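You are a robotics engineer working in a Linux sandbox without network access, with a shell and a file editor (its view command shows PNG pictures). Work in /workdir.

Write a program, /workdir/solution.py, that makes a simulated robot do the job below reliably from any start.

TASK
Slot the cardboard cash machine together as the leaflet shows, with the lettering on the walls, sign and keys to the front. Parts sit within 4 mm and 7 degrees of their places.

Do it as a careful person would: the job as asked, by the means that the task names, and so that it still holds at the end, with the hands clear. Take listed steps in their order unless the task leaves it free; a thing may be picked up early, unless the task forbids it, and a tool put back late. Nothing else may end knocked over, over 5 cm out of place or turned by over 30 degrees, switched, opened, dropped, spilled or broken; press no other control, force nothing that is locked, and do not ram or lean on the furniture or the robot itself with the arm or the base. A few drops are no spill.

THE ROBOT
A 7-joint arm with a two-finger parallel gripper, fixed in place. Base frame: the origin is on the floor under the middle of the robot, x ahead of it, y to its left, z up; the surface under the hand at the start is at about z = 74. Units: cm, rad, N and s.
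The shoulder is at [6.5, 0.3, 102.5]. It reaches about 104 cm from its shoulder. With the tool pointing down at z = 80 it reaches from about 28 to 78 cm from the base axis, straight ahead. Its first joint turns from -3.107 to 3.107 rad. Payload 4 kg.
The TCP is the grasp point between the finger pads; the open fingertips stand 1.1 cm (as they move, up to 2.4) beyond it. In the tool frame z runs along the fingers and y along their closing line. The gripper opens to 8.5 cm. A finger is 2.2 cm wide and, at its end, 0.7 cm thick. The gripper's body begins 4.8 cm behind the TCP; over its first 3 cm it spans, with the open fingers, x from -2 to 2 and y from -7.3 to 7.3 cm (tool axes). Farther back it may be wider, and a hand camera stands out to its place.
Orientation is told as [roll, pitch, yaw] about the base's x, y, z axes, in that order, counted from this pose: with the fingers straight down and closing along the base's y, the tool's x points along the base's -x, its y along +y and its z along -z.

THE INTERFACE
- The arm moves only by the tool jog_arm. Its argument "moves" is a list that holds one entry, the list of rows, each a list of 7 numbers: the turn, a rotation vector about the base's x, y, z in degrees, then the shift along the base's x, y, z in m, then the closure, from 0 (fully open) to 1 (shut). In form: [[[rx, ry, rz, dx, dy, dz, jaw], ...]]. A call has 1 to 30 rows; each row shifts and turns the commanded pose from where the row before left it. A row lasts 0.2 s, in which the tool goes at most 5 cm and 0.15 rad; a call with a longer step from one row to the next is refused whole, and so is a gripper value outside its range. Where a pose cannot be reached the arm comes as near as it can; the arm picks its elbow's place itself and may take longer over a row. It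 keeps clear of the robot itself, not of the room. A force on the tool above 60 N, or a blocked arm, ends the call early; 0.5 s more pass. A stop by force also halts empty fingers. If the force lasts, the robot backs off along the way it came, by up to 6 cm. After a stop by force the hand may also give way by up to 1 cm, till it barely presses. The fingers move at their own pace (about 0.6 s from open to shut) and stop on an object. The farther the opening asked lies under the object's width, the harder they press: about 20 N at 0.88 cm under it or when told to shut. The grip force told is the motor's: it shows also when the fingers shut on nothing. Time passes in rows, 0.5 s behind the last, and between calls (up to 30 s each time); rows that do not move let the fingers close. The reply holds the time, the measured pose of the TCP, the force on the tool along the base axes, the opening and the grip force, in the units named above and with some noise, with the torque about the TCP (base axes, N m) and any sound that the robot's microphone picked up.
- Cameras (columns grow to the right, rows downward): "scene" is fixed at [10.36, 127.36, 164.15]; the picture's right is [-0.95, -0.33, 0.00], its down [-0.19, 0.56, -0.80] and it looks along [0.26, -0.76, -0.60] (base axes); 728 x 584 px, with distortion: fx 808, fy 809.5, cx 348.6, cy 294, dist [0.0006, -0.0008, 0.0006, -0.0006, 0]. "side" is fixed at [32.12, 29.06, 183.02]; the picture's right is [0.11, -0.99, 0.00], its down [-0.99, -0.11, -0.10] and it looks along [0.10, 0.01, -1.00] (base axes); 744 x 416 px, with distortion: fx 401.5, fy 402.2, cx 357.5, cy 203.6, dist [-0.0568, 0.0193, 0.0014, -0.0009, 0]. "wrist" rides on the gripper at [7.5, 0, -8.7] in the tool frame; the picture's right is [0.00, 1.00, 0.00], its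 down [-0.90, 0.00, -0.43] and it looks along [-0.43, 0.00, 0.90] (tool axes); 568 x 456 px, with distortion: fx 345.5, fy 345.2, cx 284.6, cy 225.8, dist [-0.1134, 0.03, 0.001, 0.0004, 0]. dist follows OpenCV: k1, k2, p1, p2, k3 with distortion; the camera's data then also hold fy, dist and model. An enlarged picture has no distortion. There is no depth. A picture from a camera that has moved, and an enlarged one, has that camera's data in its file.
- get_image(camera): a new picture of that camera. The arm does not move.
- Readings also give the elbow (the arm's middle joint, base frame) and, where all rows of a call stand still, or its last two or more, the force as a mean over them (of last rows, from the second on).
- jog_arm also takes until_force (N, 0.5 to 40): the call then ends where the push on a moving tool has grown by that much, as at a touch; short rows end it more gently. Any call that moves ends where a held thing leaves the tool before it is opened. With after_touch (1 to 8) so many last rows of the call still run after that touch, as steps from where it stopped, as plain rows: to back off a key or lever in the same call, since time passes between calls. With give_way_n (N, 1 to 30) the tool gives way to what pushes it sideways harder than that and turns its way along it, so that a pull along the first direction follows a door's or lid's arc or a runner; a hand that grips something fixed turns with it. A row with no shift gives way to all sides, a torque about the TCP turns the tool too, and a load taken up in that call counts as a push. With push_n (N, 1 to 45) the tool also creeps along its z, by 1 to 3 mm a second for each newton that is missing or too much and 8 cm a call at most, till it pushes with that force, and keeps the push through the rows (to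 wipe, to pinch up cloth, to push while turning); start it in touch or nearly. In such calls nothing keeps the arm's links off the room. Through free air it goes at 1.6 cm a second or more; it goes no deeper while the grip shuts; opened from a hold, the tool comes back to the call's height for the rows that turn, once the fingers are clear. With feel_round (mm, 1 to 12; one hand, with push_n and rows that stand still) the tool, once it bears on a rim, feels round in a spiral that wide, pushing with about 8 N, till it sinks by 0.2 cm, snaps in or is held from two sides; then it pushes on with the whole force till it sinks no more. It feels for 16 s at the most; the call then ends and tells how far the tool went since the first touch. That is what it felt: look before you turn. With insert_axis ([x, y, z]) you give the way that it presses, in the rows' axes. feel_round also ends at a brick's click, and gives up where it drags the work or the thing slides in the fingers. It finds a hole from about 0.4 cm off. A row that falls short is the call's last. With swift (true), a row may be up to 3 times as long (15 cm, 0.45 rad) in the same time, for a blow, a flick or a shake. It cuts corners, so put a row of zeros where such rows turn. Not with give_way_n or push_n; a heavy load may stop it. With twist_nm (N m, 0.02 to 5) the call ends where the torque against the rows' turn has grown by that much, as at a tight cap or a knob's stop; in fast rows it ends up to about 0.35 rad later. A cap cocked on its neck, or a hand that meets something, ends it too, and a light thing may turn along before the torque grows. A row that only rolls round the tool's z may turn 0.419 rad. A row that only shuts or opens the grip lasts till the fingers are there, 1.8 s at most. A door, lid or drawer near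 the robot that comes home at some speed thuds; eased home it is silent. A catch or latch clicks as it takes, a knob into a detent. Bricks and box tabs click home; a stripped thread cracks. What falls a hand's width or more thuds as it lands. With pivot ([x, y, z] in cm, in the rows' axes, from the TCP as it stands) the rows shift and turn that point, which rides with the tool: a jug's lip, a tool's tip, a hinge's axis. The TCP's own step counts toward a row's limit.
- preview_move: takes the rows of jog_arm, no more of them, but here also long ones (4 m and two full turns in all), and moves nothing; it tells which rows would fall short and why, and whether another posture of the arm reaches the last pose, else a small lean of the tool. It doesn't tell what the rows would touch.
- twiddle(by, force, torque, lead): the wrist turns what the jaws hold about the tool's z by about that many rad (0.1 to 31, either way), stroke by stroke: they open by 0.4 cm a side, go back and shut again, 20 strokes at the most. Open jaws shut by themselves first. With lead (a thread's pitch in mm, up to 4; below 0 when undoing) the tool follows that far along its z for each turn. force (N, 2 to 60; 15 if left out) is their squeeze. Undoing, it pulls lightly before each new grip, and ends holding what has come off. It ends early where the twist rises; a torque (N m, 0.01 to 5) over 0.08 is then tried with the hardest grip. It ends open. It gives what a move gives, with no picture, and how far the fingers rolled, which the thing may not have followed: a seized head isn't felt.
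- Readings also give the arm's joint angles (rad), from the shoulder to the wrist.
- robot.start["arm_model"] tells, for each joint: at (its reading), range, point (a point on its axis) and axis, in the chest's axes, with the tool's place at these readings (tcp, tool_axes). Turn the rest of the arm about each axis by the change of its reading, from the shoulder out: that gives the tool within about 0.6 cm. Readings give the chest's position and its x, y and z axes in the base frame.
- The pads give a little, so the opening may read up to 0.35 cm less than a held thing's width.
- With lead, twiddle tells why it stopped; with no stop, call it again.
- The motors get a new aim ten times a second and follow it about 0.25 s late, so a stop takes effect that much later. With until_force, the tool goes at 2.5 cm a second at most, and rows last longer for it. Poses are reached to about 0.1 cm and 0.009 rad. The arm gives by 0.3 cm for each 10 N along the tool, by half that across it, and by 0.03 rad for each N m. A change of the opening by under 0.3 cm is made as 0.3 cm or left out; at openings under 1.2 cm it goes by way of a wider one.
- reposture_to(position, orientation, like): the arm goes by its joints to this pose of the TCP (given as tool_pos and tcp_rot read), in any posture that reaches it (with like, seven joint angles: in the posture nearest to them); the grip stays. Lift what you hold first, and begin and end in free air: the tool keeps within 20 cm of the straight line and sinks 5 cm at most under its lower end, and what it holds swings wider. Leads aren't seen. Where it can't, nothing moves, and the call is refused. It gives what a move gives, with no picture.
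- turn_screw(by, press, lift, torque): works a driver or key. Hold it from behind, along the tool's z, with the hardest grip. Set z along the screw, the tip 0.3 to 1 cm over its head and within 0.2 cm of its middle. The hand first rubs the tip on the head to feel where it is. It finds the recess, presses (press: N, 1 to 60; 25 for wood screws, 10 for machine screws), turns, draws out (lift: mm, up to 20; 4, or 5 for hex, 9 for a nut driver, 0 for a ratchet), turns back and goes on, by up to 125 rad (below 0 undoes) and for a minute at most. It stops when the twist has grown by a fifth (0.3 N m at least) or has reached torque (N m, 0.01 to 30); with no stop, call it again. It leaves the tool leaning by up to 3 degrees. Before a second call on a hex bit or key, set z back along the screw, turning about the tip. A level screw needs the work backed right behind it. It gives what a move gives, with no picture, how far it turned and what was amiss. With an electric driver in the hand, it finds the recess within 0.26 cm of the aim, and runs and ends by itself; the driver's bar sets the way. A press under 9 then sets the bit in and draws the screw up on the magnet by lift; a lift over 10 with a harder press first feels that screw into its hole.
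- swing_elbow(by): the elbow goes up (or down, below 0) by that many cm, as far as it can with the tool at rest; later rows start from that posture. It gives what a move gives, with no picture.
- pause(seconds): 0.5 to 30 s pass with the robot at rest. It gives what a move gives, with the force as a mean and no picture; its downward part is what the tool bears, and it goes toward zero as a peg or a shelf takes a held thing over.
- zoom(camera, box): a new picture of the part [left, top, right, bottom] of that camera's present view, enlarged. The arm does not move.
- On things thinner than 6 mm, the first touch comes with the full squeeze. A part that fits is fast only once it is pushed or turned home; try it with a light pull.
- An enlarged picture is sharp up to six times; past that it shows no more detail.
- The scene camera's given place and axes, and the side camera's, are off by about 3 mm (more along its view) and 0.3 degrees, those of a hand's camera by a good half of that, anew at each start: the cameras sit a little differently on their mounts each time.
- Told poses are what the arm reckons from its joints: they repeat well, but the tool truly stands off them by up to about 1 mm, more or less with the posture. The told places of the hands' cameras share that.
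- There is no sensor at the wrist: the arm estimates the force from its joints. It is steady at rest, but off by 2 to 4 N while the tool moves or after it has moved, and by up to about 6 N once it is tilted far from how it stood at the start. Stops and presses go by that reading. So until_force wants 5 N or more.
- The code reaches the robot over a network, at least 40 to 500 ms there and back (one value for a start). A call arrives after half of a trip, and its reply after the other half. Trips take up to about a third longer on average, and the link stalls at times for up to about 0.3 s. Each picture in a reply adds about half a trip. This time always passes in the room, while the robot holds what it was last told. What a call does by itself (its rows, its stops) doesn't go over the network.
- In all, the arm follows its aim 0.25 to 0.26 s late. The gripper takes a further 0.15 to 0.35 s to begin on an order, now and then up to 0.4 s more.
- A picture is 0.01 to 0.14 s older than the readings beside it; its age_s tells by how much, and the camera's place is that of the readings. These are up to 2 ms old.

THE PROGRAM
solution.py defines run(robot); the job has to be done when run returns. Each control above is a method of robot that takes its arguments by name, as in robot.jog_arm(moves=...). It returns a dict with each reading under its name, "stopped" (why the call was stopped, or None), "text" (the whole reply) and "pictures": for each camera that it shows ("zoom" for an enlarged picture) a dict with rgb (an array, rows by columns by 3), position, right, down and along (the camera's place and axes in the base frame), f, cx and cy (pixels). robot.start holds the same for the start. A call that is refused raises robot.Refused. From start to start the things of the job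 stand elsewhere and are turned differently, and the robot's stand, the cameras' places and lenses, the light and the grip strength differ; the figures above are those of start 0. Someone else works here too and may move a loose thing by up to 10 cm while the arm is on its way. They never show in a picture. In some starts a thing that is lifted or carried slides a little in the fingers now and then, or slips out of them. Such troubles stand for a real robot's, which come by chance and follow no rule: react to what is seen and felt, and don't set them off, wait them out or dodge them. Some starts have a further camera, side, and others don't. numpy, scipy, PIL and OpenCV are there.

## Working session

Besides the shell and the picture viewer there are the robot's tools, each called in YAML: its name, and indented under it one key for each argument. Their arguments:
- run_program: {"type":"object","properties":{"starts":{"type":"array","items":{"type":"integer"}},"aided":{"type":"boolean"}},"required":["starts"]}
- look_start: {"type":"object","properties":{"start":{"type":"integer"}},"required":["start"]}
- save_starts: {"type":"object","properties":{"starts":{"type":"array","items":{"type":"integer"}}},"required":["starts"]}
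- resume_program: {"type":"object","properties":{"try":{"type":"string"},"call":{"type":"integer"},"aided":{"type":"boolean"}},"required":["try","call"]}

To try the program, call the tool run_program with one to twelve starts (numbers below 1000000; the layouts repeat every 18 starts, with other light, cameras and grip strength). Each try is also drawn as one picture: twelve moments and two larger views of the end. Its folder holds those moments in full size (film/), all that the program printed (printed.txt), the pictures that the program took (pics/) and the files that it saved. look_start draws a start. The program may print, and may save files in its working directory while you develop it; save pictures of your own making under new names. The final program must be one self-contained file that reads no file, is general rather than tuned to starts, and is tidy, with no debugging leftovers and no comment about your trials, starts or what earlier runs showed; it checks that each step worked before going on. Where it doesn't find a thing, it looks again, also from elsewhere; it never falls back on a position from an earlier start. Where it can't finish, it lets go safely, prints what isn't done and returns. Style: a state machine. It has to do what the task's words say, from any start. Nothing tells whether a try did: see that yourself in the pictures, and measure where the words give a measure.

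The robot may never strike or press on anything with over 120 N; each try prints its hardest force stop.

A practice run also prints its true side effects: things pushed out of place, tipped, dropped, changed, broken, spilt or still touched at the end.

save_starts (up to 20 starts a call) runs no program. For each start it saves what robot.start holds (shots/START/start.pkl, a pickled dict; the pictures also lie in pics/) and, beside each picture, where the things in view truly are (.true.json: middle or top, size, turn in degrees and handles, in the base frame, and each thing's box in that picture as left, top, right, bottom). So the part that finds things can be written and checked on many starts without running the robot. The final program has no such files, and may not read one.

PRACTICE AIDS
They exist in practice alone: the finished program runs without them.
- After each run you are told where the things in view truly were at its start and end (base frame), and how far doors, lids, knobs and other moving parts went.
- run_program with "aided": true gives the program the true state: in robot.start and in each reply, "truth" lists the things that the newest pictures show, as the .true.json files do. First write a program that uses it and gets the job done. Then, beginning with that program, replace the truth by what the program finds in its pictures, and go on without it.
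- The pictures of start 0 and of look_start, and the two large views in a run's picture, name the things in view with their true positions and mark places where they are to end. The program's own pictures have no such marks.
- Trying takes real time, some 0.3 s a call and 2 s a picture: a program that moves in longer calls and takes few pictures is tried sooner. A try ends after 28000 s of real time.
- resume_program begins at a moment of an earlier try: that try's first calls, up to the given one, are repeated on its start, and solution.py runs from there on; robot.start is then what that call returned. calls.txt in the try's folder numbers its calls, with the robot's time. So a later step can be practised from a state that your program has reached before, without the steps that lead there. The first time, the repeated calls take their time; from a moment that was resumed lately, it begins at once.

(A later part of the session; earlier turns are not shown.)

```bash
cd /workdir && cat src/g_job.py
```

```text
# ----------------------------------------------------------------------------
# What is known of the work
# ----------------------------------------------------------------------------

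class Bench:
    """The kit's pose, and each part's pose in the kit's frame, kept up to date by looking.

    from_aside: the kit's pose as the scene camera last showed it well.
    leads: poses near which a missing part may be. doubted: poses that a closer look did not bear out.
    """

    def __init__(self, arm, eyes):
        self.arm, self.eyes = arm, eyes
        self.kit = self.from_aside = None
        self.at = {p: p.rack for p in PARTS if p.rack is not None}
        self.fitted, self.leads, self.doubted = set(), defaultdict(list), defaultdict(list)

    def bodies(self, *without, kit=None):
        """Everything that is known to stand on the table, with its pose."""
        kit = self.kit if kit is None else kit
        return [(shape, kit) for shape in (ROOM, CUTTING_MAT, FIXTURES, BASE)] \
            + [(p.shape, kit @ T) for p, T in self.at.items() if p not in without]

    def missing(self):
        return [p for p in PARTS if p not in self.at]

    def loose(self):
        return [p for p, T in self.at.items() if p not in self.fitted and not in_rack(p, T)]

    def lose(self, part):
        self.fitted.discard(part)
        self.leads[part].append(self.at.pop(part))

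    def doubt(self, part):
        self.doubted[part].append(self.at[part])
        self.lose(part)

    def take(self, part):
        del self.at[part]
        self.leads[part], self.doubted[part] = [], []

    def sites(self, part):
        """The points round which a missing part is likely to lie."""
        points = [np.minimum(T[:3, 3], (np.inf, np.inf, 6)) for T in self.leads[part]]
        return points[:1] + [p for p in points[-1:] if norm((p - points[0])[:2]) > 6]

    def set_scene_camera(self, views):
        fit = Fit(Group(racked()), self.kit, spread(0.4, 0.3, pivot=apply(inv(self.kit), views[0].eye)),
                  views, most=500)
        self.eyes.mounts['scene'] = inv(views[0].told) @ self.kit @ inv(fit.T) @ views[0].T
        self.from_aside = self.kit

    def find(self, part, views, least):
        """Search the views for a missing part, and take the best pose if it has the least conviction asked."""
        clues = [Clues(view, self.kit, self.bodies()) for view in views]

        def worth(fit):
            doubts = sum(all(np.less(apart(self.kit @ T, fit.T), (1, 20))) for T in self.doubted[part])
            return conviction(part.shape, fit, clues) - 0.06 * doubts

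        found = [(worth(fit), fit.T) for fit in (self.sight(part, at, views) for at in self.leads[part][-3:])]
        if not any(w > SURE + 0.05 for w, _ in found):
            for fits in search(part.shape, clues, self.sites(part)):
                found += [(worth(fit), fit.T) for fit in fits]
                if not self.leads[part] and any(w > SURE + 0.05 for w, _ in found):
                    break
        best, T = max(found, key=lambda f: f[0], default=(0, None))
        if best > least:
            self.lay(part, T)

    def lay(self, part, T):
        self.at[part] = levelled(part.shape, inv(self.kit) @ T, Relief(self.kit, self.bodies(part)))

    def sight(self, part, at, views):
        """The fit of a part that was last seen at a pose of the kit's frame."""
        shape, upright, foot = part.shape, np.abs(at[2, :3]), part.shape.foot(at)
        hinge = np.abs(np.cross(upright, shape.prisms[0].axes[2]))
        if in_rack(part, at) or (shape in PANELS and hinge.max() > 0.98):
            wide, narrow = (spread(s - 0.5 * s * upright, lean * hinge + 0.3 + 0.4 * upright, pivot=foot)
                            for s, lean in ((0.25, 5), (0.13, 4 if shape is CARD else 0.6)))
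        else:
            level = upright.max() > 0.9999
            wide, narrow = (spread((s, s, 0.06 if level else 0.15), (0.2, 0.2, 8 * s) if level else 8 * s, at[:3, :3].T)
                            for s in (0.4, 0.15))

        def fitted(guess, basis):
            return Fit.best(shape, guess, basis, views, self.bodies(part))

        near = fitted(self.kit @ at, narrow)
        if part.rack is not None and near.support > 0.9:
            return near
        moved = fitted(fitted(self.kit @ at, wide).T, narrow)
        return moved if moved.merit > near.merit + 0.02 * in_rack(part, at) else near

    def confirm(self, part, view):
        """The pose in which a close view shows a part, or None if it is not there.

        Glare and the hand's shadow spoil the colours, so clear edges count for more, above all at a second look.
        """
        fit = self.sight(part, self.at[part], [view])
        if part.rack is not None:
            return fit.T if fit.support > 0.72 else None
        least = 0.5 if fit.support < 0.88 else 0.0 if self.doubted[part] else 0.3
        return fit.T if likeness(part.shape, fit, [Clues(view, self.kit, self.bodies(part))]) >= least else None

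    def check_loose(self, view, without):
        """Forget the loose parts that the view shows to be gone from their places."""
        for part in self.loose():
            T, others = self.kit @ self.at[part], self.bodies(part)
            points = apply(T, thinned(part.shape.edges[:, 0], 60))
            if part is not without and view.sees(points, others).mean() > 0.8:
                if Fit(part.shape, T, spread(0.15, 2), [view], others, 120).support < 0.7:
                    self.lose(part)

    def review(self, views):
        """Strike the parts that the views show to be gone, or out of place, from those that are fitted."""
        for part in (p for p in PARTS if p in self.fitted):
            fit = Fit.best(part.shape, self.kit @ self.at[part], spread(0.15, 1.5), views, self.bodies(part)[3:])
            if fit.count > 100 and fit.support < 0.55:
                self.lose(part)
            elif fit.count > 100 and misplaced(part, inv(self.kit) @ fit.T) > 1.5:
                self.at[part] = inv(self.kit) @ fit.T
                self.fitted.remove(part)

    def swaying(self):
        """The side walls, as long as they are free to lean."""
        braced = any(p.shape is BACK for p in self.fitted)
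        return [p for p in PARTS if p.shape is SIDE and p in self.fitted and not braced]

    def close_up(self, part, T, stage=None):
        """Views of a part near its place, or near a stage, and the pose of the kit that they show there."""
        at = part.place if stage is None else stage
        point, entry = apply(at, part.shape.foot(at)), part.ways[0][0] if stage is None else Z
        around, corners = np.array([X, -X, Y, -Y]), apply(T, part.shape.corners)
        wrist, scene = (self.eyes.look(name, np.vstack([corners, apply(self.kit, point + entry + r * around)]))
                        for name, r in (('wrist', 6.5), ('scene', 4.5)))
        firm = [p for p in PARTS if p in self.fitted and p not in self.swaying()
                and p.rack is not None and p.shape not in (ROLLER, CARD)]
        frame = Group([(BASE if stage is None else FIXTURES, np.eye(4)), *((p.shape, p.place) for p in firm)])
        others = [(p.shape, self.kit @ at) for p, at in self.at.items() if p not in (*firm, part)]
        others.append((part.shape, T))
        fit = Fit(frame, self.kit, spread((0.15, 0.15, 0.08), (0.08, 0.08, 0.15), pivot=point), [wrist], others, 500)
        kit = fit.T if fit.support > 0.5 else self.kit
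        aside = Fit(frame, kit, spread(0.2, 0.1, pivot=point), [scene], others, 500)
        if max(fit.support, aside.support) < 0.5 and stage is None:
            raise Setback('the machine is not where it was')
        if aside.count > 60:
            if aside.support < 0.6:
                return [wrist], kit
            self.from_aside = aside.T
        scene.T = kit @ inv(self.from_aside) @ scene.T
        return [wrist, scene], kit

    def in_hand(self, part, T, sag, views, kit):
        """The fit of a held part that was at the pose T. The pads set a thin part square, but not a wide one."""
        tool, bodies = inv(T) @ self.arm.tool, self.bodies(kit=kit)[3:]
        axes, middle = tool[:3, :3], apply(tool, (0, 0, tip(self.arm.width) - 0.8))

        def fitted(guess, shift, degrees):
            twist = 0.6 * degrees if self.arm.width > 1 else 0.15
            basis = spread((shift, 0.025, shift), (twist, degrees, twist), axes, middle)
            return Fit.best(part.shape, guess, basis, views, bodies)

        best = fitted(T, 0.08, 0.8)
        far = [(drop, swing, 1.0, 12) for drop in np.arange(1.5, sag - 1, 2.5) for swing in (0, -25, 25)]
        for drop, swing, shift, degrees in ((0, 0, 0.35, 4), (0, 0, 1.0, 12), *far):
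            guess = shifted(T, -drop * Z) @ pose(middle, turn(axes[:, 1], swing)) @ pose(-middle)
            slid = fitted(fitted(guess, shift, degrees).T, 0.08, 0.8)
            if slid.merit > best.merit + 0.04 and (slid.support > 0.8 or not drop):
                best = slid
            if best.support > 0.8:
                break
        return best

    def seat(self, part, T, views, kit):
        """The kit's pose as it would be if the parts that take this one sat just in their places."""
        hosts = [p for p in PARTS if p.name in part.hosts]
        if not hosts:
            return kit
        fit = Fit(Group((p.shape, p.place) for p in hosts), kit,
                  spread((0.05, 0.07, 0.03), (0.05, 0.05, 0.2), pivot=part.place[:3, 3]), views,
                  [*self.bodies(part, *hosts, kit=kit)[3:], (part.shape, T)], 400)
        return fit.T if fit.support > 0.5 else kit

    def sway(self, part, T, views, kit):
        """How far off their places the side walls stand, at the height at which a cross wall meets them."""
        walls, basis = self.swaying(), spread((0.05, 0.03, 0.03), (2, 0.1, 0.2), pivot=-7.2 * Z)
        for wall in walls:
            fit = Fit.best(SIDE, kit @ wall.place, basis, views, [*self.bodies(wall, kit=kit)[3:], (part.shape, T)])
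            if fit.count > 40:
                if fit.support < 0.5:
                    self.lose(wall)
                    raise Setback(f'the {wall.name} is not where it was')
                self.at[wall] = inv(kit) @ fit.T
        leans = np.degrees([self.at[wall][1, 2] for wall in walls])
        if np.ptp(leans) > 3:
            self.fitted.remove(walls[np.abs(leans).argmax()])
            raise Setback('a side wall leans')
        meetings = [np.array([part.place[0, 3], wall.place[1, 3], max(part.gates)]) for wall in walls]
        return np.mean([apply(self.at[w] @ inv(w.place), p) - p for w, p in zip(walls, meetings)], 0)

    def open_ground(self, part):
        """A point of the mat with room round it, at a handy distance from the arm."""
        points = grid(CUTTING_MAT.low + 4, CUTTING_MAT.high - 4, 1.0, MAT)
        above = apply(self.kit, points + Z)
        unhandy = np.abs(norm((above - self.arm.chain.shoulder)[:, :2], axis=1) - 45)
        return points[np.argmax(Obstacles(self.bodies(part)[2:]).gaps(above, 13) - 0.3 * unhandy)]

    def stages(self, part):
        """Sets of poses in which a part can be set down to be taken anew, the most upright first, with their gates."""
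        shape, obstacles, spot = part.shape, Obstacles(self.bodies(part)[2:]), self.open_ground(part)

        def standing(point, turns):
            poses = (self.kit @ pose((*point[:2], MAT - (shape.corners @ R[2]).min()), R) for R in turns)
            return [T for T in poses if obstacles.gap(shape, T, 0.1) > 0.02]

        if shape in PANELS:
            normal = shape.prisms[0].axes[2]
            for angles in ((0,), (90, -90)):
                turns = [H @ turn(normal, angle) for H in HALF_TURNS for angle in angles]
                yield standing(part.rack[:3, 3], turns), {0.9: np.where(normal[:2], 0.08, 0.3)}
        for R in ATTITUDES:
            size = np.abs(R @ (shape.high - shape.low))
            if size[2] < 4 * size[:2].min():
                yield standing(spot, [turn(Z, heading) @ R for heading in range(0, 360, 45)]), OPEN_GROUND


SURE = 0.87
OPEN_GROUND = {1.2: (1, 1)}


def in_rack(part, T):
    return part.rack is not None and all(np.less(apart(part.rack, T), (1.5, 12)))


def levelled(shape, T, relief):
    """The pose made exact, if the shape lies nearly flat on what is under it. A spindle's own turn is free."""
    if shape in SPINDLES:
        axis = np.eye(3)[SPINDLES[shape]]
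        across = np.roll(axis, 1)
        T = T @ pose(R=turn(axis, np.degrees(np.arctan2(T[2, :3] @ np.cross(axis, across), T[2, :3] @ across))))
    k = np.abs(T[2, :3]).argmax()
    up = T[:3, k] * np.sign(T[2, k])
    flat = pose(T[:3, 3], Rotation.align_vectors([Z], [up])[0].as_matrix() @ T[:3, :3])
    flat, tipped_over = (relief.rest(shape, flat[None], tilts)[0] for tilts in ((), (8,)))
    steady = apply(flat - tipped_over, shape.middle)[2] < 0.04
    return flat if steady and up[2] > np.cos(np.radians(10)) and abs(flat[2, 3] - T[2, 3]) < 0.3 else T


def misplaced(part, T):
    """How far a pose in the kit's frame is from the part's place, as a share of what is allowed.

    Sitting proud counts for more than being off to a side.
    """
    shift = norm(np.maximum((T - part.place)[:3, 3], (-np.inf, -np.inf, 0)) * (1, 1, 1.5))
    axis = SPINDLES.get(part.shape)
    angle = min(apart(part.place @ twin, T)[1] for twin in part.twins) if axis is None \
        else np.degrees(np.arccos(min(1, abs(T[axis, axis]))))
    return max(shift / 0.4, angle / 7)


class Hunt:
    """The odds of where a seat truly lies along x and y, counted from where it was seen."""

    PLACES = 0.03 * np.arange(-20, 21)

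    def __init__(self, gates):
        self.gates, self.play = gates, np.min(list(gates.values()), 0)
        r = np.hypot(*np.meshgrid(*(self.PLACES / np.clip(0.55 * p, 0.06, 0.09) for p in self.play), indexing='ij'))
        self.odds = np.exp(-0.5 * r ** 2) + 0.04 * np.exp(-0.5 * (r / 3) ** 2)

    def chances(self, aims, play):
        """Along one axis: the chance that the part goes in, for each aim and each place of the seat."""
        return expit((play - np.abs(np.subtract.outer(aims, self.PLACES))) / 0.025)

    def aim(self):
        along_x, along_y = (self.chances(self.PLACES, p) for p in self.play)
        i, j = np.unravel_index((along_x @ self.odds @ along_y.T).argmax(), self.odds.shape)
        return np.array([self.PLACES[i], self.PLACES[j], 0])

    def caught(self, at, height):
        """Learn from a try that ended at a height: it passed the gates above, and not the next one."""
        for gate, play in sorted(self.gates.items(), reverse=True):
            passed = gate > height + 0.8
            chance = np.outer(*(self.chances(at[i], play[i] * (2 if passed else 1)) for i in (0, 1)))
            if not passed:
                self.odds *= 1 - 0.9 * chance
                break
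            self.odds *= 0.2 + chance


# ----------------------------------------------------------------------------
< truncated lines 295-482 >
...e.corners) for shape, T in bench.bodies(*(set(PARTS) - fitted))[3:]])
        for heading in (-90, 90, 180):
            self.fly(self.vantage((0, 0, 6), 36, heading))
            views.append(self.eyes.look('wrist', corners))
        bench.review([*views, self.eyes.look('scene', corners)])
        for part in fitted - bench.fitted:
            print(f'{part.name}: it is no longer in its place')
            self.setbacks[part] += 1
        self.inspected = True
        return self.choose

    # Taking a part

    def plan(self):
        """Choose a grasp that serves at the part's place too; failing that, one to set it down anew."""
        at = self.bench.at[self.part]
        if self.bench.fitted and not self.inspected:
            return self.inspect
        if self.seated():
            return self.verify
        self.grasp = self.fitting(self.bench.kit @ at) or self.regrasp(self.bench.kit @ at)
        return self.approach

    def fitting(self, here):
        """The best grasp that takes the part from a pose into its place, or None."""
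        part, kit, chain = self.part, self.bench.kit, self.arm.chain
        places, bodies = [kit @ part.place @ twin for twin in part.twins], self.bench.bodies(part)
        takes = [here] + [tipped(chain, part, here)] * (in_rack(part, inv(kit) @ here) and part.shape in (SIDE, BACK))
        best, least = None, np.inf
        for extra, (way, taken) in enumerate((w, t) for w in part.ways for t in takes):
            grasp = choose_grasp(chain, part, here, taken, places, way @ kit[:3, :3].T, bodies, self.shunned[part])
            if grasp and grasp.cost + 0.3 * extra < least:
                best, least = grasp, grasp.cost + 0.3 * extra
            if least < 1.7:
                break
        return best

    def regrasp(self, here):
        """A grasp that sets the part down so that it can be fitted from there, if need be by further stages."""
        part, bodies, stages = self.part, self.bench.bodies(self.part), list(self.bench.stages(self.part))

        @lru_cache(None)
        def serving(i, moves):
            return [T for T in stages[i][0] if (self.fitting(T) if moves == 1 else leading(T, moves - 1))]

        def leading(T, moves):
            for i, (_, gates) in enumerate(stages):
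                way = np.outer((max(gates), 0), Z)
                found = choose_grasp(self.arm.chain, part, T, T, serving(i, moves), way, bodies, self.shunned[part])
                if found:
                    found.gates = gates
                    return found
            return None

        self.setbacks[part] += 1
        grasp = leading(here, 1) or leading(here, 2) or leading(here, 3)
        if grasp is None:
            self.bench.doubt(part)
            raise Setback('there is no way to take hold of it')
        return grasp

    def approach(self):
        """Bring the open hand before the part, and see that all is as it was."""
        part, bench, grasp = self.part, self.bench, self.grasp
        here, tool = bench.kit @ bench.at[part], grasp.taken @ grasp.tool
        before = self.backed_off(tool, here)
        self.fly(self.arm.chain.within_reach(before), grasp.opening, [tool, shifted(tool, 2.5 * Z)])
        seen = bench.confirm(part, self.eyes.look('wrist', apply(here, 1.15 * part.shape.corners)))
        loose = [p for p in bench.loose() if p is not part]
        if loose:
            corners = np.vstack([apply(bench.kit @ bench.at[p], 1.3 * p.shape.corners) for p in loose])
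            bench.check_loose(self.eyes.look('scene', corners), part)
        if seen is None:
            bench.doubt(part)
        gone = [p.name for p in (part, *loose) if p not in bench.at]
        if gone:
            raise Setback(f'the {gone[0]} is not where it was')
        shift, angle = apart(here, seen)
        if shift > 0.6 or angle > 8:
            bench.lay(part, seen)
            raise Setback('it has been shifted')
        grasp.taken = seen @ inv(here) @ grasp.taken
        return self.grip

    def grip(self):
        """Go in with care, close the fingers, and check what is between them."""
        arm, grasp = self.arm, self.grasp
        tool = grasp.taken @ grasp.tool
        back = -apply(inv(tool), arm.tool[:3, 3])[2]
        arm.move(tool @ pose((0, 0, 0.4 - back)))
        for goal in (tool @ pose((0, 0, -0.5)), tool):
            arm.move(goal, stride=0.45, until_force=7)
            if apart(arm.tool, goal)[0] > 0.35:
                raise Setback('the hand met something on its way in')
        if not arm.pinch(grasp.width):
            arm.grip(grasp.opening)
            self.bench.doubt(self.part)
            raise Setback('the fingers did not close on it as they should')
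        grasp.tool = grasp.tool @ step(unstep(inv(tool) @ arm.tool) * SLIDING)
        self.held, self.gripped = inv(grasp.tool), arm.tool
        self.set_out()
        self.bench.take(self.part)
        if self.engaged():
            return self.align
        arm.move(shifted(arm.tool, 1.8 * self.way_out()), stride=0.9)
        self.check_hold()
        return self.carry

    def carry(self):
        """Bring the part well above its goal, then lower with care: it may have slid on the way."""
        arm, tool = self.arm, self.goal @ inv(self.held)
        hover = shifted(tool, self.way[0] + HOVER * Z - self.part.shy * self.bench.kit[:3, 0] * (not self.staging))
        high = arm.chain.within_reach(shifted(hover, self.sag() * Z))
        self.fly(high, then=[hover, *(shifted(tool, d) for d in self.way)])
        if not arm.move(hover, stride=0.5, until_force=8):
            arm.move(shifted(arm.tool, 0.8 * Z))
        self.check_hold()
        return self.align

    # Fitting it

    def align(self):
        """See how the part sits in the fingers and where its seat is."""
        part, bench, arm, grasp = self.part, self.bench, self.arm, self.grasp
        self.looks += 1
        if self.looks > 7:
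            raise Setback('it does not go in')
        T = arm.tool @ inv(grasp.tool)
        views, kit = bench.close_up(part, T, inv(bench.kit) @ grasp.goal if self.staging else None)
        fit = bench.in_hand(part, T, self.sag(), views, kit)
        if fit.support < 0.5:
            raise Setback('it is not in the fingers as it was taken')
        self.held = inv(arm.tool) @ fit.T
        if self.staging:
            seat = kit
        elif part.hosts == SIDES and bench.swaying():
            dx, dy, _ = bench.sway(part, fit.T, views, kit)
            seat, self.way = kit @ pose(dx * X), swayed(grasp.way, max(part.gates), dy * kit[:3, 1])
        else:
            seat = bench.seat(part, fit.T, views, kit)
        self.goal = seat @ inv(bench.kit) @ grasp.goal
        if part.shape in SPINDLES:
            axis = SPINDLES[part.shape]
            lean = Rotation.align_vectors([self.goal[:3, axis]], [fit.T[:3, axis]])[0].as_matrix()
            self.goal[:3, :3] = lean @ fit.T[:3, :3]
        shift, angle = apart(T, fit.T)
        if shift > 0.35 or angle > 2.5:
            slide = unstep(self.held @ grasp.tool) * (SLIDING if grasp.width < 1 else 1)
            grasp.tool, self.hunt = grasp.tool @ inv(step(slide)), Hunt(self.gates)
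            if not (self.staging or self.engaged() or self.passable()):
                raise Setback('it has slid too far in the fingers')
        if (shift < 0.6 and angle < 4) or self.engaged():
            return self.insert
        self.steer([np.r_[self.offset()[:2], max(self.offset()[2], self.way[0, 2] + HOVER)]], True, stride=1)
        return self.align

    def line_up(self, aim):
        """Set the part square, just above the beginning of its way, or where it is if it is engaged."""
        way = self.way
        target = along(way, self.offset()[2] if self.engaged() else way[0, 2] + 0.45) + aim
        for i in range(3):
            askew = apart(self.arm.tool @ self.held, self.goal)[1] > (0.35, 0.6, 1.0)[i]
            if askew or norm((self.offset() - target)[:2]) > 0.15 or i == 0:
                self.steer([target + 0.35 * Z, target], askew, stride=0.6, until_force=8)

    def press(self, aim, force, first=()):
        """Lower the part along its way until it bears on something. Tells how high above its goal it is."""
        way, offsets = self.way, list(first)
        while True:
            z = (offsets or [self.offset()])[-1][2]
            while z > -0.3 and len(offsets) < 20:
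                z -= 0.3 if 0.9 < z < way[0, 2] - 0.6 else 0.15
                offsets.append(along(way, z) + aim)
            free = self.steer(offsets, until_force=force)
            if not free or z <= -0.3 or self.offset()[2] > z + 0.3:
                return self.offset()[2]
            offsets = []

    def wriggle(self):
        """Work a caught part round a small circle while it is pushed a little lower."""
        start, angles = self.offset(), np.radians(60 * np.arange(13))
        helix = np.c_[0.17 * np.cos(angles), 0.17 * np.sin(angles), -np.linspace(0.08, 0.42, 13)]
        self.steer(start + np.vstack([-0.06 * Z, helix, -0.42 * Z]), wobble=0.6)

    def sink(self, aim, first):
        """Press gently; where the part catches, wriggle it in or follow its bevel. Tells the height that is left."""
        way = self.way
        height, before = self.press(aim, 6, first), np.inf
        while 0.15 < height < before - 0.15 and (height > 0.7 or height < way[0, 2] - 0.35):
            if 0.7 < height < way[0, 2] + 0.5:
                self.wriggle()
            height, before = self.press((self.offset() - along(way, self.offset()[2])) * (1, 1, 0), 8), height
        return height

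    def insert(self):
        """Lower the part. Where it catches, lift it a little and try where the seat is then likeliest."""
        way, axes, first = self.way, self.bench.kit[:3, :3], []
        aim = axes @ self.hunt.aim()
        self.line_up(aim)
        for _ in range(3):
            height = self.sink(aim, first)
            if height < np.clip(0.42 * way[0, 2], 0.2, 0.55):
                return self.release
            if height > way[0, 2] + 0.5:
                break
            self.hunt.caught(axes.T @ (self.offset() - along(way, height)), height)
            aim = axes @ self.hunt.aim()
            first = [self.offset() + 0.3 * Z, along(way, height + 0.4) + aim]
        self.steer([self.offset() + (0.3 if self.engaged() else 0.9) * Z], stride=0.8)
        return self.align

    def withdraw(self):
        """Lift the held part back along its way, until it is clear of its seat."""
        way, now = self.way, self.offset()
        aside = now - along(way, now[2])
        above = [point + aside for point in (*way[::-1], way[0] + 0.8 * Z) if point[2] > now[2]]
        self.steer(above or [now], stride=0.8)

    def release(self):
        """Let go of the part and draw the hand back."""
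        arm, T = self.arm, self.arm.tool @ self.held
        arm.grip(self.grasp.release)
        self.held = None
        self.bench.at[self.part] = inv(self.bench.kit) @ T
        arm.move(self.backed_off(arm.tool, T), stride=1.5)
        if not self.staging:
            return self.verify
        self.bench.lay(self.part, T)
        return self.choose

    def verify(self):
        """See that the part sits in its place."""
        part, bench = self.part, self.bench
        T = bench.kit @ bench.at[part]
        views, kit = bench.close_up(part, T)
        bodies = bench.bodies(part, kit=kit)[3:]
        for shift, degrees in ((0.15, 1.5), (0.2, 6), (0.3, 15)):
            basis = spread(shift, degrees, pivot=part.shape.foot(T) * (degrees > 2))
            fit = Fit.best(part.shape, T, basis, views, bodies)
            if degrees > 2:
                fit = Fit.best(part.shape, fit.T, spread(0.15, 1.5), views, bodies)
            if fit.support > 0.8 and fit.merit > 0.48:
                break
        else:
            bench.lose(part)
            raise Setback('it is not where it was let go')
        bench.at[part] = inv(kit) @ fit.T
        if not self.seated():
            raise Setback('it does not sit in its place')
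        bench.fitted.add(part)
        self.inspected &= len(bench.fitted) < len(PARTS)
        return self.choose

    # Setbacks, and the end

    def recover(self):
        """After a setback: free the hand, and take the part up afresh."""
        arm, bench = self.arm, self.bench
        if self.part is None:
            return self.survey if self.setbacks[None] < PATIENCE else None
        self.inspected = False
        if self.setbacks[self.part] > 1 and self.grasp:
            self.shunned[self.part].append(self.grasp.tool)
        if self.holding():
            return self.release if self.engaged() else self.set_down if self.staging else self.put_back
        if self.held is not None:
            last = arm.tool @ self.held
            near = [T for T in (self.grasp.taken, self.goal) if norm((T - last)[:2, 3]) < 6]
            bench.leads[self.part] = [inv(bench.kit) @ T for T in (last, *near)]
        self.held = None
        arm.set_jaw(min(OPEN, arm.width + 0.6))
        arm.move(arm.tool, arm.tool @ pose((0, 0, -4)), stride=1.5)
        return self.choose

    def put_back(self):
        """Take the held part back to where it came from, set as square as the arm's reach allows."""
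        grasp, shape = self.grasp, self.part.shape
        if norm(self.offset()[:2]) < 3:
            self.withdraw()
        poses = np.array([between(grasp.taken, self.gripped @ self.held, share) for share in np.linspace(0, 1, 6)])
        undersides = np.array([apply(T, shape.corners)[:, 2].min() for T in poses])
        poses[:, 2, 3] += undersides[0] - undersides
        reached = np.isfinite(strain(self.arm.chain, shifted(poses @ inv(self.held), 2 * Z)))
        grasp.goal, grasp.release = poses[reached.argmax() if reached.any() else -1], grasp.opening
        grasp.way, grasp.gates = np.outer((1, 0), self.way_out()), {1: (0.1, 0.1)}
        self.set_out()
        return self.carry

    def set_down(self):
        """Lower the held part until it bears on something: on open ground, unless it is just above its goal."""
        arm, bench, T = self.arm, self.bench, self.arm.tool @ self.held
        if norm(self.offset()[:2]) > 3:
            spot = apply(bench.kit, bench.open_ground(self.part)) + (3 + norm(self.part.shape.foot(T))) * Z
            tools = np.array([pose(spot, turn(Z, a) @ T[:3, :3]) for a in range(0, 360, 30)]) @ inv(self.held)
            self.fly(tools[strain(arm.chain, tools).argmin()])
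        self.lower()
        return self.release

    def abandon(self):
        """The last resort: set down what is held just where it is, let go and lift the hand."""
        arm = self.arm
        if self.holding():
            self.lower()
        arm.grip(min(OPEN, arm.width + 0.8))
        arm.move(arm.tool @ pose((0, 0, -6)), stride=1.5)

    def finish(self):
        """Take the hand clear of the work."""
        self.fly(self.vantage((0, 0, 8), 38))
```

```bash
cd /workdir && sed -n 293,484p src/g_job.py
```

```text
# ----------------------------------------------------------------------------
# The job, as a state machine: each state does one step and names the next
# ----------------------------------------------------------------------------

PATIENCE = 10
SLIDING = np.array([1, 0, 1, 0, 1, 0])


class Job:
    """The states, and what they share.

    gripped: the tool's pose when it took the part. held: the part's pose in the tool's frame.
    goal, way: where the part is to go, and how, as last seen.
    """

    def __init__(self, robot):
        self.robot, self.arm = robot, Arm(robot)
        self.eyes, self.pilot = Eyes(robot, self.arm), Pilot(self.arm)
        self.bench = Bench(self.arm, self.eyes)
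        self.part = self.grasp = self.gripped = self.held = self.goal = self.way = self.hunt = None
        self.setbacks, self.shunned, self.looks, self.inspected = Counter(), defaultdict(list), 0, True

    def run(self, state):
        while state:
            try:
                state = state()
            except (Setback, self.robot.Refused, ValueError, LookupError, cv2.error) as trouble:
                print(f'{self.part.name if self.part else "survey"}: {trouble}')
                self.setbacks[self.part] += 1
                hopeless = self.setbacks[self.part] >= PATIENCE + 4
                state = None if state == self.abandon else self.abandon if hopeless else self.recover

    @property
    def staging(self):
        """Whether the part is to be set down elsewhere than in its place."""
        return self.grasp.gates is not None

    @property
    def gates(self):
        return self.grasp.gates or self.part.gates

    def seated(self):
        """Whether the part sits well. A side wall has to stand straight, for the cross walls to meet it."""
        at = self.bench.at[self.part]
        lean = abs(np.degrees(at[1, 2])) / 1.6 * (self.part.shape is SIDE)
        return max(misplaced(self.part, at), lean) < 0.8 + 0.05 * self.setbacks[self.part]

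    # Moving

    def vantage(self, point, distance, heading=180):
        """A pose for looking at a point of the kit."""
        kit = self.bench.kit
        ahead = np.degrees(np.arctan2(kit[1, 0], kit[0, 0]))
        return self.pilot.vantage(apply(kit, point), distance, ahead + heading, self.eyes.on_hand)

    def holding(self):
        return self.held is not None and self.arm.squeeze > 2 and self.arm.width > 0.12

    def check_hold(self):
        if not self.holding():
            raise Setback('it has slipped out of the fingers')

    def sag(self):
        """How much lower the held part could come to hang without leaving the fingers."""
        top = apply(self.arm.tool @ self.held, self.part.shape.corners)[:, 2].max()
        return 1 + max(1, top - apply(self.arm.tool, (0, 0, tip(self.grasp.width)))[2])

    def fly(self, goal, opening=OPEN, then=()):
        if self.held is None:
            self.arm.set_jaw(opening)
            movers, sag = [(hand(round(opening, 1)), np.eye(4))], 0
        else:
            movers, sag = [(hand(self.grasp.width), np.eye(4)), (self.part.shape, self.held)], self.sag()
        arrived = self.pilot.fly(goal, Obstacles(self.bench.bodies()), movers, sag, then)
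        if self.held is not None:
            self.check_hold()
        if not arrived:
            raise Setback('the arm was stopped on its way')

    def lower(self):
        """Go straight down until the held part bears on something."""
        self.arm.move(shifted(self.arm.tool, (SURFACE - self.arm.tool[2, 3]) * Z), stride=0.4, until_force=6)

    def backed_off(self, tool, T):
        """The tool's pose drawn back until its fingers are clear of the part at the pose T."""
        part = Obstacles([(self.part.shape, T)])
        poses = [tool @ pose((0, 0, -back)) for back in np.arange(1.0, 10, 0.5)]
        return next((P for P in poses if room(part, 0, [P]) >= 0.5), poses[-1]) @ pose((0, 0, -1.2))

    def set_out(self):
        self.goal, self.way, self.hunt, self.looks = self.grasp.goal, self.grasp.way, Hunt(self.gates), 0

    def way_out(self):
        """The direction in which the held part left where it was."""
        up = self.grasp.taken[:3, 2]
        return up if up[2] > 0.975 else Z

    def offset(self):
        """Where the held part's foot is, counted from its goal."""
        foot = self.part.shape.foot(self.goal)
        return apply(self.arm.tool @ self.held, foot) - apply(self.goal, foot)

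    def engaged(self):
        """Whether the held part is so far into its seat that drawing it out might lift its neighbours."""
        offset = self.offset()
        return not self.staging and offset[2] < max(self.part.gates) - 0.8 \
            and norm(offset - along(self.way, offset[2])) < 0.7

    def passable(self):
        """Whether the arm can take the part along its way as it now sits in the fingers."""
        tools = [shifted(self.goal @ inv(self.held), d) for d in (self.way[0] + 0.5 * Z, *self.way)]
        return self.arm.reaches(tools) and room(Obstacles(self.bench.bodies()), self.grasp.width, tools[::-1]) > -0.05

    def steer(self, offsets, square=False, wobble=0.0, **options):
        """Take the held part's foot through offsets from its goal.

        square: also turn the part as it is to sit. wobble: twist it to and fro by so many degrees on the way.
        """
        R, foot = (self.goal if square else self.arm.tool @ self.held)[:3, :3], self.part.shape.foot(self.goal)
        twists = wobble * np.sin(np.linspace(0, 2 * np.pi, len(offsets)))
        poses = [pose(apply(self.goal, foot) + d, turn(Z, a) @ R) @ pose(-foot) for d, a in zip(offsets, twists)]
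        free = self.arm.move(*(poses @ inv(self.held)), **options)
        self.check_hold()
        return free

    # Finding the work

    def survey(self):
        """Find the kit, and learn how the cameras truly sit."""
        bench, eyes = self.bench, self.eyes
        scene = eyes.look('scene') if self.setbacks else eyes.lenses['scene']
        fit = find_kit(scene)
        if fit.support < 0.6:
            raise Setback('the kit is not to be seen')
        bench.kit = pose(np.r_[fit.T[:2, 3], SURFACE - TABLE], turn(Z, np.degrees(unstep(fit.T)[5])))
        if self.arm.overturned() or abs(self.arm.joints[2]) > 0.9:
            self.arm.reposture(self.vantage((-8, -15, 0), 40))
        sightings, pads = [], []
        for heading in (-90, 90, 180):
            self.fly(self.vantage((0, 0, 0), 27, heading))
            view = eyes.look('wrist', apply(bench.kit, BASE.corners))
            sightings.append((view, Fit(BASE, bench.kit, spread(0.6, 0.7), [view], most=500)))
        for prism in PADS.prisms:
            view = eyes.look('wrist', apply(self.arm.tool, Shape(prism).corners))
            view.hand = []
            basis = spread(0.3, 0.3, pivot=eyes.on_hand[:3, 3])
            pads.append((view, Fit(PADS, self.arm.tool, basis, [view]), self.arm.tool))
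        if min(fit.support for _, fit in sightings) < 0.6:
            raise Setback('the base is not clearly seen')
        bench.kit, eyes.mounts['wrist'] = calibrate(sightings, bench.kit, pads)
        bench.set_scene_camera([scene])
        return self.choose

    def choose(self):
        """Take up the next part of the leaflet."""
        left = [p for p in PARTS if p not in self.bench.fitted]
        if not left:
            return self.finish if self.inspected else self.inspect
        self.part, self.grasp = left[0], None
        if self.setbacks[self.part] >= PATIENCE:
            return self.finish
        return self.scan if self.bench.missing() else self.plan

    def scan(self):
        """Look for the missing parts: round where they last were, then along the table, ever further afield."""
        bench, views = self.bench, []
        sweeps = [(site + np.array([-8 * Y, -9 * X, 8 * Y]), 33) for p in bench.missing() for site in bench.sites(p)]
        sweeps += [(np.linspace((x, first, MAT), (x, last, MAT), count), distance) for x, first, last, count, distance
                   in ((-18, -42, 8, 5, 31), (-4, -48, 42, 6, 44), (-26, -48, 42, 6, 44))]
        while sweeps and bench.missing():
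            stops, distance = sweeps.pop(0)
            if apply(inv(bench.kit), self.arm.tool[:3, 3])[1] > stops[:, 1].mean():
                stops = stops[::-1]
            for i, stop in enumerate(stops):
                self.fly(self.vantage(stop, distance))
                views.append(self.eyes.look('wrist'))
                if i in (0, len(stops) - 1):
                    far = [stops[k] + (*uv, 0) for k in (len(stops) // 2, -1 - i) for uv in rect(0, 0, 18, 10)]
                    views.append(self.eyes.look('scene', apply(bench.kit, far)))
            for part in bench.missing():
                bench.find(part, views, SURE if sweeps else SURE - 0.17)
        if self.part in bench.missing():
            raise Setback('it is nowhere to be seen')
        return self.plan

    def inspect(self):
        """Look the machine over: what has been knocked out of its place has to be fitted again."""
        bench, views, fitted = self.bench, [], set(self.bench.fitted)
        corners = np.vstack([apply(T, shape.corners) for shape, T in bench.bodies(*(set(PARTS) - fitted))[3:]])
        for heading in (-90, 90, 180):
            self.fly(self.vantage((0, 0, 6), 36, heading))
```

```bash
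cd /workdir && cat src/b_parts.py
```

```text
# ----------------------------------------------------------------------------
# The kit. Its frame: origin in the middle of the base's top, x to the back,
# y to the left. Each part has these axes when it sits in its place.
# ----------------------------------------------------------------------------

MAT, TABLE = -1.8, -2.6
BOARD = 0.3


def notch(u, edge, end, width=0.68):
    """A slot with a flared mouth, for an outline that runs along `edge` toward lower u."""
    w, flare = width / 2, edge + 0.5 * np.sign(end - edge)
    return [(u + w + 0.2, edge), (u + w, flare), (u + w, end),
            (u - w, end), (u - w, flare), (u - w - 0.2, edge)]


def tab(u, edge, end, width):
    """A tab with cut corners, for an outline that runs along `edge` toward lower u."""
    w, cut = width / 2, end - 0.4 * np.sign(end - edge)
    return [(u + w, edge), (u + w, cut), (u + w - 0.2, end),
            (u - w + 0.2, end), (u - w, cut), (u - w, edge)]


def cross_wall(height, slots, holes=(), paint=()):
    h = height / 2
    outline = [(10.2, -h), *notch(8.5, -h, slots - h), *notch(-8.5, -h, slots - h),
               (-10.2, -h), (-10.2, h), (10.2, h)]
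    return Shape(Prism('x', -BOARD, BOARD, outline, holes), paint=paint)


BASE_SLOTS = [rect(x, y, 3.06, 0.65) for x in (-4.2, 4.2) for y in (-8.5, 8.5)] \
    + [rect(-2.25, y, 5.06, 0.65) for y in (6.8, -0.45)]
POCKETS = {'red': (4.5, -4.03, 1.82, 2.75), 'yellow': (-2.82, -3.15, 6.3, 2.31),
           'blue': (-2.82, -6.35, 6.3, 1.92)}
PEG = (4.8, 3.0)
BASE = Shape(Prism('z', -0.6, 0, rounded(0, 0, 17.65, 22.43, 0.5),
                   BASE_SLOTS + [rect(*p) for p in POCKETS.values()]),
             Prism('z', 0, 3.6, circle(*PEG, 0.6, 16), rims=(True, False)))
PAINTED_RINGS = [Prism('z', 0, 0.002, rounded(x, y, w + 0.54, h + 0.54, 0.5), rims=(False, True))
                 for x, y, w, h in POCKETS.values()]
BASE.edges = np.vstack([BASE.edges[BASE.edges[:, 0, 2] > -0.01], *(ring.edges(0.3) for ring in PAINTED_RINGS)])

BATTERY = Shape(Prism('z', -2.38, 2.0, rounded(0, 0, 1.7, 2.6, 0.2), colour='red'),
                *(Prism('z', 2.0, 2.4, circle(0, y, 0.7, 12), colour='any', rims=(False, False))
                  for y in (-0.65, 0.65)), spacing=0.15, paint=[box((-1, 1), (-2, 2), (1, 3), 'any')])
MOTOR = Shape(*soft_box((-1.26, 0, 0), (3.63, 2.2, 1.9), 0.2, 'yellow'),
              Prism('x', 0.555, 2.63, circle(0, 0, 1.92), colour='grey'),
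              Prism('x', 2.63, 3.08, circle(0, 0, 1.92), colour='grey', rims=(False, True)), spacing=0.15)
ROLL = Shape(Prism('z', -1.5, 1.5, circle(0, 0, 2.43), [circle(0, 0, 0.8, 16)], 'white'), spacing=0.15)
SLEEVE = Shape(Prism('z', -2.7, 2.7, rect(0, 0, 6.2, 1.8), [rect(0, 0, 5.15, 0.55)]), spacing=0.2,
               paint=[box((-4, 4), (-1, 1), (2.65, 3), 'blue')])
MONEY = Shape(box((-4, 4), (-2.6, 2.6), (-0.6, 0.6), 'mint'), spacing=0.2,
              paint=[box((-0.8, 0.8), (-3, 3), (-1, 1), 'any')])
KEYS = Shape(Prism('z', -0.3, 0.6, rounded(0, 0, 4.4, 5.6, 0.3)),
             Prism('z', -0.6, -0.28, rounded(0, 0, 4.2, 5.4, 0.3), rims=(True, False)),
             *(Prism('z', 0.6, 0.602, rounded(x, y, 1.25, 1.15, 0.3), rims=(False, True))
               for x in (-1.35, 0, 1.35) for y in (-0.5, 0.75, 2)),
             spacing=0.2, paint=[box((-1.9, 0.3), (-2.5, -1.5), (0.55, 1), 'green')])
BEARER = Shape(Prism('y', -BOARD, BOARD, [
    (3.6, 2.6), *notch(2.2, 2.6, 0.65, 0.66), *notch(-2.2, 2.6, 0.65, 0.66), (-3.6, 2.6),
    (-3.6, -1.4), *tab(0, -1.4, -2.55, 5.0)[::-1], (3.6, -1.4)]), spacing=0.15)
ROLLER = Shape(Prism('y', -4.4, 4.4, circle(0, 0, 0.6, 16)), Prism('y', -3.15, 3.15, circle(0, 0, 1.66)),
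               *(Prism('y', y - 0.42, y + 0.42, circle(0, 0, 1.8), colour='red')
                 for y in 1.22 * np.arange(-2, 3)), spacing=0.2)
SIDE = Shape(Prism('y', -BOARD, BOARD, np.add((0, -6.92), [
    (7.8, 14), *notch(6.6, 14, 11), *tab(4.8, 14, 15, 1.6), *notch(3, 14, 11), (1.8, 14), (1.8, 6),
    *tab(-2.5, 6, 7, 2.4), *notch(-6.6, 6, 3), (-7.8, 6), (-7.8, 0),
    *tab(-4.2, 0, -1.15, 3)[::-1], *tab(4.2, 0, -1.15, 3)[::-1], (7.8, 0)])), spacing=0.2)
FRONT = cross_wall(6, 3, [rect(3.2, 0.48, 5.8, 0.75)])
BACK = cross_wall(14, 11)
SCREEN = cross_wall(8, 5, paint=[box((-1, -0.2), (-6.6, 6.6), (-2.3, 3.1), 'teal')])
KNOB = (0.2, 5.8)
DECK_HOLES = [rect(0.65, y, 2.52, 0.74) for y in (-8.5, 8.5)] + [rect(0.35, -6.35, 5.2, 0.5)]
DECK = Shape(Prism('z', -0.3, 0.3, rect(0, 0, 9.3, 20.4), DECK_HOLES + [rect(0.15, 0.5, 4.52, 5.72)]),
             Prism('z', -0.28, 0, rect(0.15, 0.5, 4.7, 5.9), rims=(False, False)),
             Prism('z', 0.3, 1.8, circle(*KNOB, 1.8), rims=(True, False)))
CARD = Shape(Prism('y', -0.15, 0.15, [(-2.5, 4.1), (2.5, 4.1), *tab(0, 0, -4.1, 5)[1:-1]], colour='purple'),
             spacing=0.15, paint=[box((-3, 3), (-1, -0.1), (-5, -2.85), 'grey')])
ROOF = Shape(Prism('z', -0.3, 0.3, rect(0, 0, 5.8, 20.4),
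                   [rect(0, y, 1.72, 0.74) for y in (-8.5, 8.5)] + [rect(0, 0, 0.65, 4.05)]))
SIGN = Shape(Prism('x', -BOARD, BOARD, [(4.5, -1.12), *tab(0, -1.12, -2.27, 4), (-4.5, -1.12),
                                        (-4.5, 2.28), (4.5, 2.28)]),
             spacing=0.2, paint=[box((-1, -0.2), (-5, 5), (-1.1, 3), 'orange')])
PANELS = (BEARER, SIDE, FRONT, BACK, SCREEN, CARD, SIGN)
SPINDLES = {ROLL: 2, ROLLER: 1}


def rails(x, y, axis, length, gap=0.36):
    """The two low rails between which a panel stands."""
    spans = [((-length / 2, length / 2), s * np.array([gap, gap + 0.8])) for s in (-1, 1)]
    return [box(x + np.array(u), y + np.array(v), (MAT, MAT + 0.9))
            for u, v in (s if axis == 'x' else s[::-1] for s in spans)]


FIXTURES = Shape(
    box((-8.8, 8.8), (-11.2, 11.2), (MAT, -0.6)),
    *(box((s * 8.85, s * 9.7), (-6.6, 6.6), (MAT, -0.9)) for s in (-1, 1)),
    *(box((-5.2, 5.2), (s * 11.25, s * 12.1), (MAT, -0.9)) for s in (-1, 1)),
    *(r for x in (0, 5, 10) for r in rails(x, -29, 'y', 16.4)),
    *(r for y in (25.3, 29.5) for r in rails(-15, y, 'x', 5.8)),
    *(r for y in (34, 38.5) for r in rails(-12, y, 'x', 12.5)),
    *rails(-6.1, 19, 'y', 7.2), *rails(-15.4, -32.4, 'x', 4, 0.2),
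    *(box((x - 0.85, x + 0.85), (y - 0.3, y + 0.3), (MAT, 0)) for x in (-18, -13) for y in (13.7, 21.3)),
    spacing=0.6)
CUTTING_MAT = Shape(box((-21.3, 12.1), (-40.9, 40.7), (TABLE, MAT)), spacing=0.6)
TABLE_TOP = box((-40, 60), (-90, 90), (TABLE - 5, TABLE))
LEAFLET = Prism('y', -22, 24, [(17, TABLE), (30, 30), (45, TABLE)])
WALL = box((-70, 60), (-75, -63), (TABLE, 70))
CLOTHS = [box((5, 25), (45, 62), (TABLE, 6.5)), box((5, 30), (-62, -42), (TABLE, 0.5))]
ROOM = Shape(TABLE_TOP, LEAFLET, WALL, *CLOTHS, spacing=3)


def faces(axes, size, middle=(0, 0, 0)):
    """Pinches across a block. A pinch is the prism between the pads, with its pose on the part."""
    return [(Prism('xyz'[k], -size[k] / 2, size[k] / 2, rect(0, 0, *np.delete(size, k) - 0.2)), pose(middle))
            for k in map('xyz'.index, axes)]


def diameters(diameter, height, middle=(0, 0, 0)):
    """Pinches across an upright cylinder."""
    prism = Prism('y', -diameter / 2, diameter / 2, rect(0, 0, 0.3, height - 0.2))
    return [(prism, pose(middle, turn(Z, a))) for a in range(0, 180, 20)]


class Part:
    """A part of the kit.

    place: where its middle belongs. gates: the heights above that at which it has to find an
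    opening, each with how far it may then be off along x and y. hosts: the parts that take it.
    rack: where the kit has it standing, if it has a rack. pinches: how it can be held, besides
    by its faces if it is a panel. twins: turns that leave it the same. entry: the height from
    which it goes straight down, by default its first gate. shy: how far to the front of its
    place it comes down, to pass a wall. detour: a way in that spares the arm's reach.
    """

    def __init__(self, name, shape, place, gates, hosts=(), rack=None, pinches=(),
                 twins=(np.eye(3),), entry=None, shy=0.0, detour=None):
        self.name, self.shape, self.place, self.gates, self.hosts = name, shape, pose(place), gates, hosts
        self.rack = None if rack is None else pose(rack)
        self.pinches = [(shape.prisms[0], np.eye(4))] * (shape in PANELS) + list(pinches)
        self.twins, self.shy = [pose(R=R) for R in twins], shy
        self.ways = [np.array([*way, (0, 0, 0)], float) for way in ([(0, 0, entry or max(gates))], detour) if way]


HALF_TURNS = [turn(Z, 0), turn(Z, 180)]
ALL_TURNS = [turn(Z, a) @ turn(X, b) for a in range(0, 360, 60) for b in (0, 180)]
FREE = 9.0
BEARERS, SIDES = ('right bearer', 'left bearer'), ('right side wall', 'left side wall')

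# In the order of the leaflet.
PARTS = [
    Part('battery', BATTERY, (*POCKETS['red'][:2], 1.8), {0.6: (0.08, 0.08)},
         pinches=faces('xy', (1.7, 2.6, 4.4), (0, 0, -0.2)), twins=HALF_TURNS),
    Part('motor', MOTOR, (*POCKETS['yellow'][:2], 0.35), {0.6: (0.08, 0.08)},
         pinches=faces('yz', (3.5, 2.2, 1.9), (-1.25, 0, 0))),
    Part('receipt roll', ROLL, (*PEG, 1.5), {3.6: (0.2, 0.2)}, pinches=diameters(2.4, 3), twins=ALL_TURNS, entry=4),
    Part('card sleeve', SLEEVE, (*POCKETS['blue'][:2], 2.1), {0.6: (0.08, 0.08)},
         pinches=faces('xy', (6.2, 1.8, 5.4)), twins=HALF_TURNS),
    *(Part(name, BEARER, (-2.25, y, 1.4), {1.15: (0.2, 0.13)}, (), (-15, rack, MAT + 2.55),
           faces('x', (7.2, 0.72, 4), (0, 0, 0.6)) + faces('z', (3.2, 0.72, 5.15)))
      for name, y, rack in zip(BEARERS, (-0.45, 6.8), (25.3, 29.5))),
    *(Part(f'{name} roller', ROLLER, (x, 3.175, 2.35), {1.95: (0.15, 0.12)}, BEARERS, (rack, 17.5, -0.3),
           faces('x', (1.8, 5.8, 0.5))) for name, x, rack in (('back', -0.05, -18), ('front', -4.45, -13))),
    Part('money', MONEY, (-2.1, 3.175, 3.85), {0.75: (0.15, 0.15)}, pinches=faces('xy', (8, 5.2, 1.2)),
         twins=HALF_TURNS),
    *(Part(name, SIDE, (0, y, 6.92), {1.15: (0.2, 0.13)}, (), (-12, rack, MAT + 8.07),
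           faces('x', (6, 0.72, 8), (4.8, 0, 3.08)) + faces('z', (2.8, 0.72, 6), (0.3, 0, -3.92)))
      for name, y, rack in zip(SIDES, (-8.5, 8.5), (34, 38.5))),
    Part('front wall', FRONT, (-6.6, 0, 3), {3: (0.15, 0.15)}, SIDES, (0, -29, MAT + 3),
         faces('z', (0.72, 14, 6)), entry=6),
    Part('back wall', BACK, (6.6, 0, 7), {11: (FREE, 0.15), 3: (0.15, FREE)}, SIDES, (10, -29, MAT + 7),
         entry=14, detour=[(-2.4, 0, 15), (-2.4, 0, 12), (0, 0, 5.5)]),
    Part('screen', SCREEN, (3, 0, 10), {5: (FREE, 0.15), 3: (0.15, FREE)}, SIDES, (5, -29, MAT + 4),
         faces('z', (0.72, 14, 8)), entry=8),
    Part('deck', DECK, (-3.15, 0, 6.3), {1.0: (0.18, 0.14)}, SIDES, (5.8, 28.5, -0.3),
         diameters(1.8, 1.4, (*KNOB, 1)), shy=1.0),
    Part('card', CARD, (-2.82, -6.35, 4.5), {6.2: (0.22, 0.11), 4.4: (0.22, 0.11)}, ('deck',),
         (-15.4, -32.4, MAT + 4.1), faces('x', (5, 0.42, 7.4))),
    Part('key block', KEYS, (-3, 0.5, 6.9), {0.3: (0.08, 0.08)}, ('deck',), pinches=faces('xy', (4.4, 5.6, 1.2))),
    Part('roof', ROOF, (4.8, 0, 14.3), {1.0: (0.2, 0.14)}, SIDES, (-6.7, -29, -0.3),
         faces('x', (5.8, 20.4, 0.6))),
    Part('sign', SIGN, (4.8, 0, 15.72), {1.15: (0.13, 0.2)}, ('roof',), (-6.1, 19, MAT + 2.27),
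         faces('z', (0.72, 3.6, 4.55))),
]


# ----------------------------------------------------------------------------
# The hand, in the tool's frame
# ----------------------------------------------------------------------------

OPEN = 8.5


def tip(width):
    """How far the fingertips stand beyond the TCP at this opening."""
    return np.sqrt(5.75 ** 2 - (3.7 - (OPEN - width) / 2) ** 2) - 3.3


def pad_prisms(width):
    t = tip(width)
    outline = [(-1.1, t - 3.75), (1.1, t - 3.75), *rounded(0, t - 1, 2.2, 2, 0.37)[8:]]
    return [Prism('y', *sorted((s * width / 2, s * (width / 2 + 0.64))), outline) for s in (-1, 1)]


def finger_prisms(width):
    h, t = width / 2, tip(width)
    link = np.array([(h + 0.1, t - 3.8), (h + 1.4, t - 3.8), (h + 1.4, t - 4.7), (2, -8), (0.6, -8),
                     (h + 0.1, t - 4.8)])
    outer = np.array([(h + 0.7, t - 3.7), (h + 2.9, t - 4.3), (h + 3.2, t - 4.9), (6.8, t - 9),
                      (6.5, t - 10.3), (3, -9), (h + 0.7, t - 5.2)])
    rib = np.array(rect(h + 1.0, t - 2.4, 0.8, 3.6))
    return pad_prisms(width) + [Prism('x', -x, x, outline * (s, 1)) for s in (-1, 1)
                                for x, outline in ((0.8, rib), (1.7, link), (1.2, outer))]


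PALM = [Prism('x', -2, 2, [(-2.2, -4.8), (2.2, -4.8), (4.2, -8), (4.2, -10.2), (-4.2, -10.2), (-4.2, -8)]),
        Prism('z', -33, -10.1, circle(0, 0, 8, 12)), box((-5.4, -3), (-1.7, 1.7), (-12, -8.2)),
        box((3, 7.7), (-4.6, 4.6), (-16.5, -14))]
EYE = (7.5, 0, -8.7)
LENS = box((3.5, 9.8), (-1.7, 1.7), (-12.2, -8.2))


@lru_cache(None)
def hand(width, lens=True):
    return Shape(*finger_prisms(width), *PALM, *[LENS] * lens)


PADS = Shape(*pad_prisms(OPEN), spacing=0.15)
```

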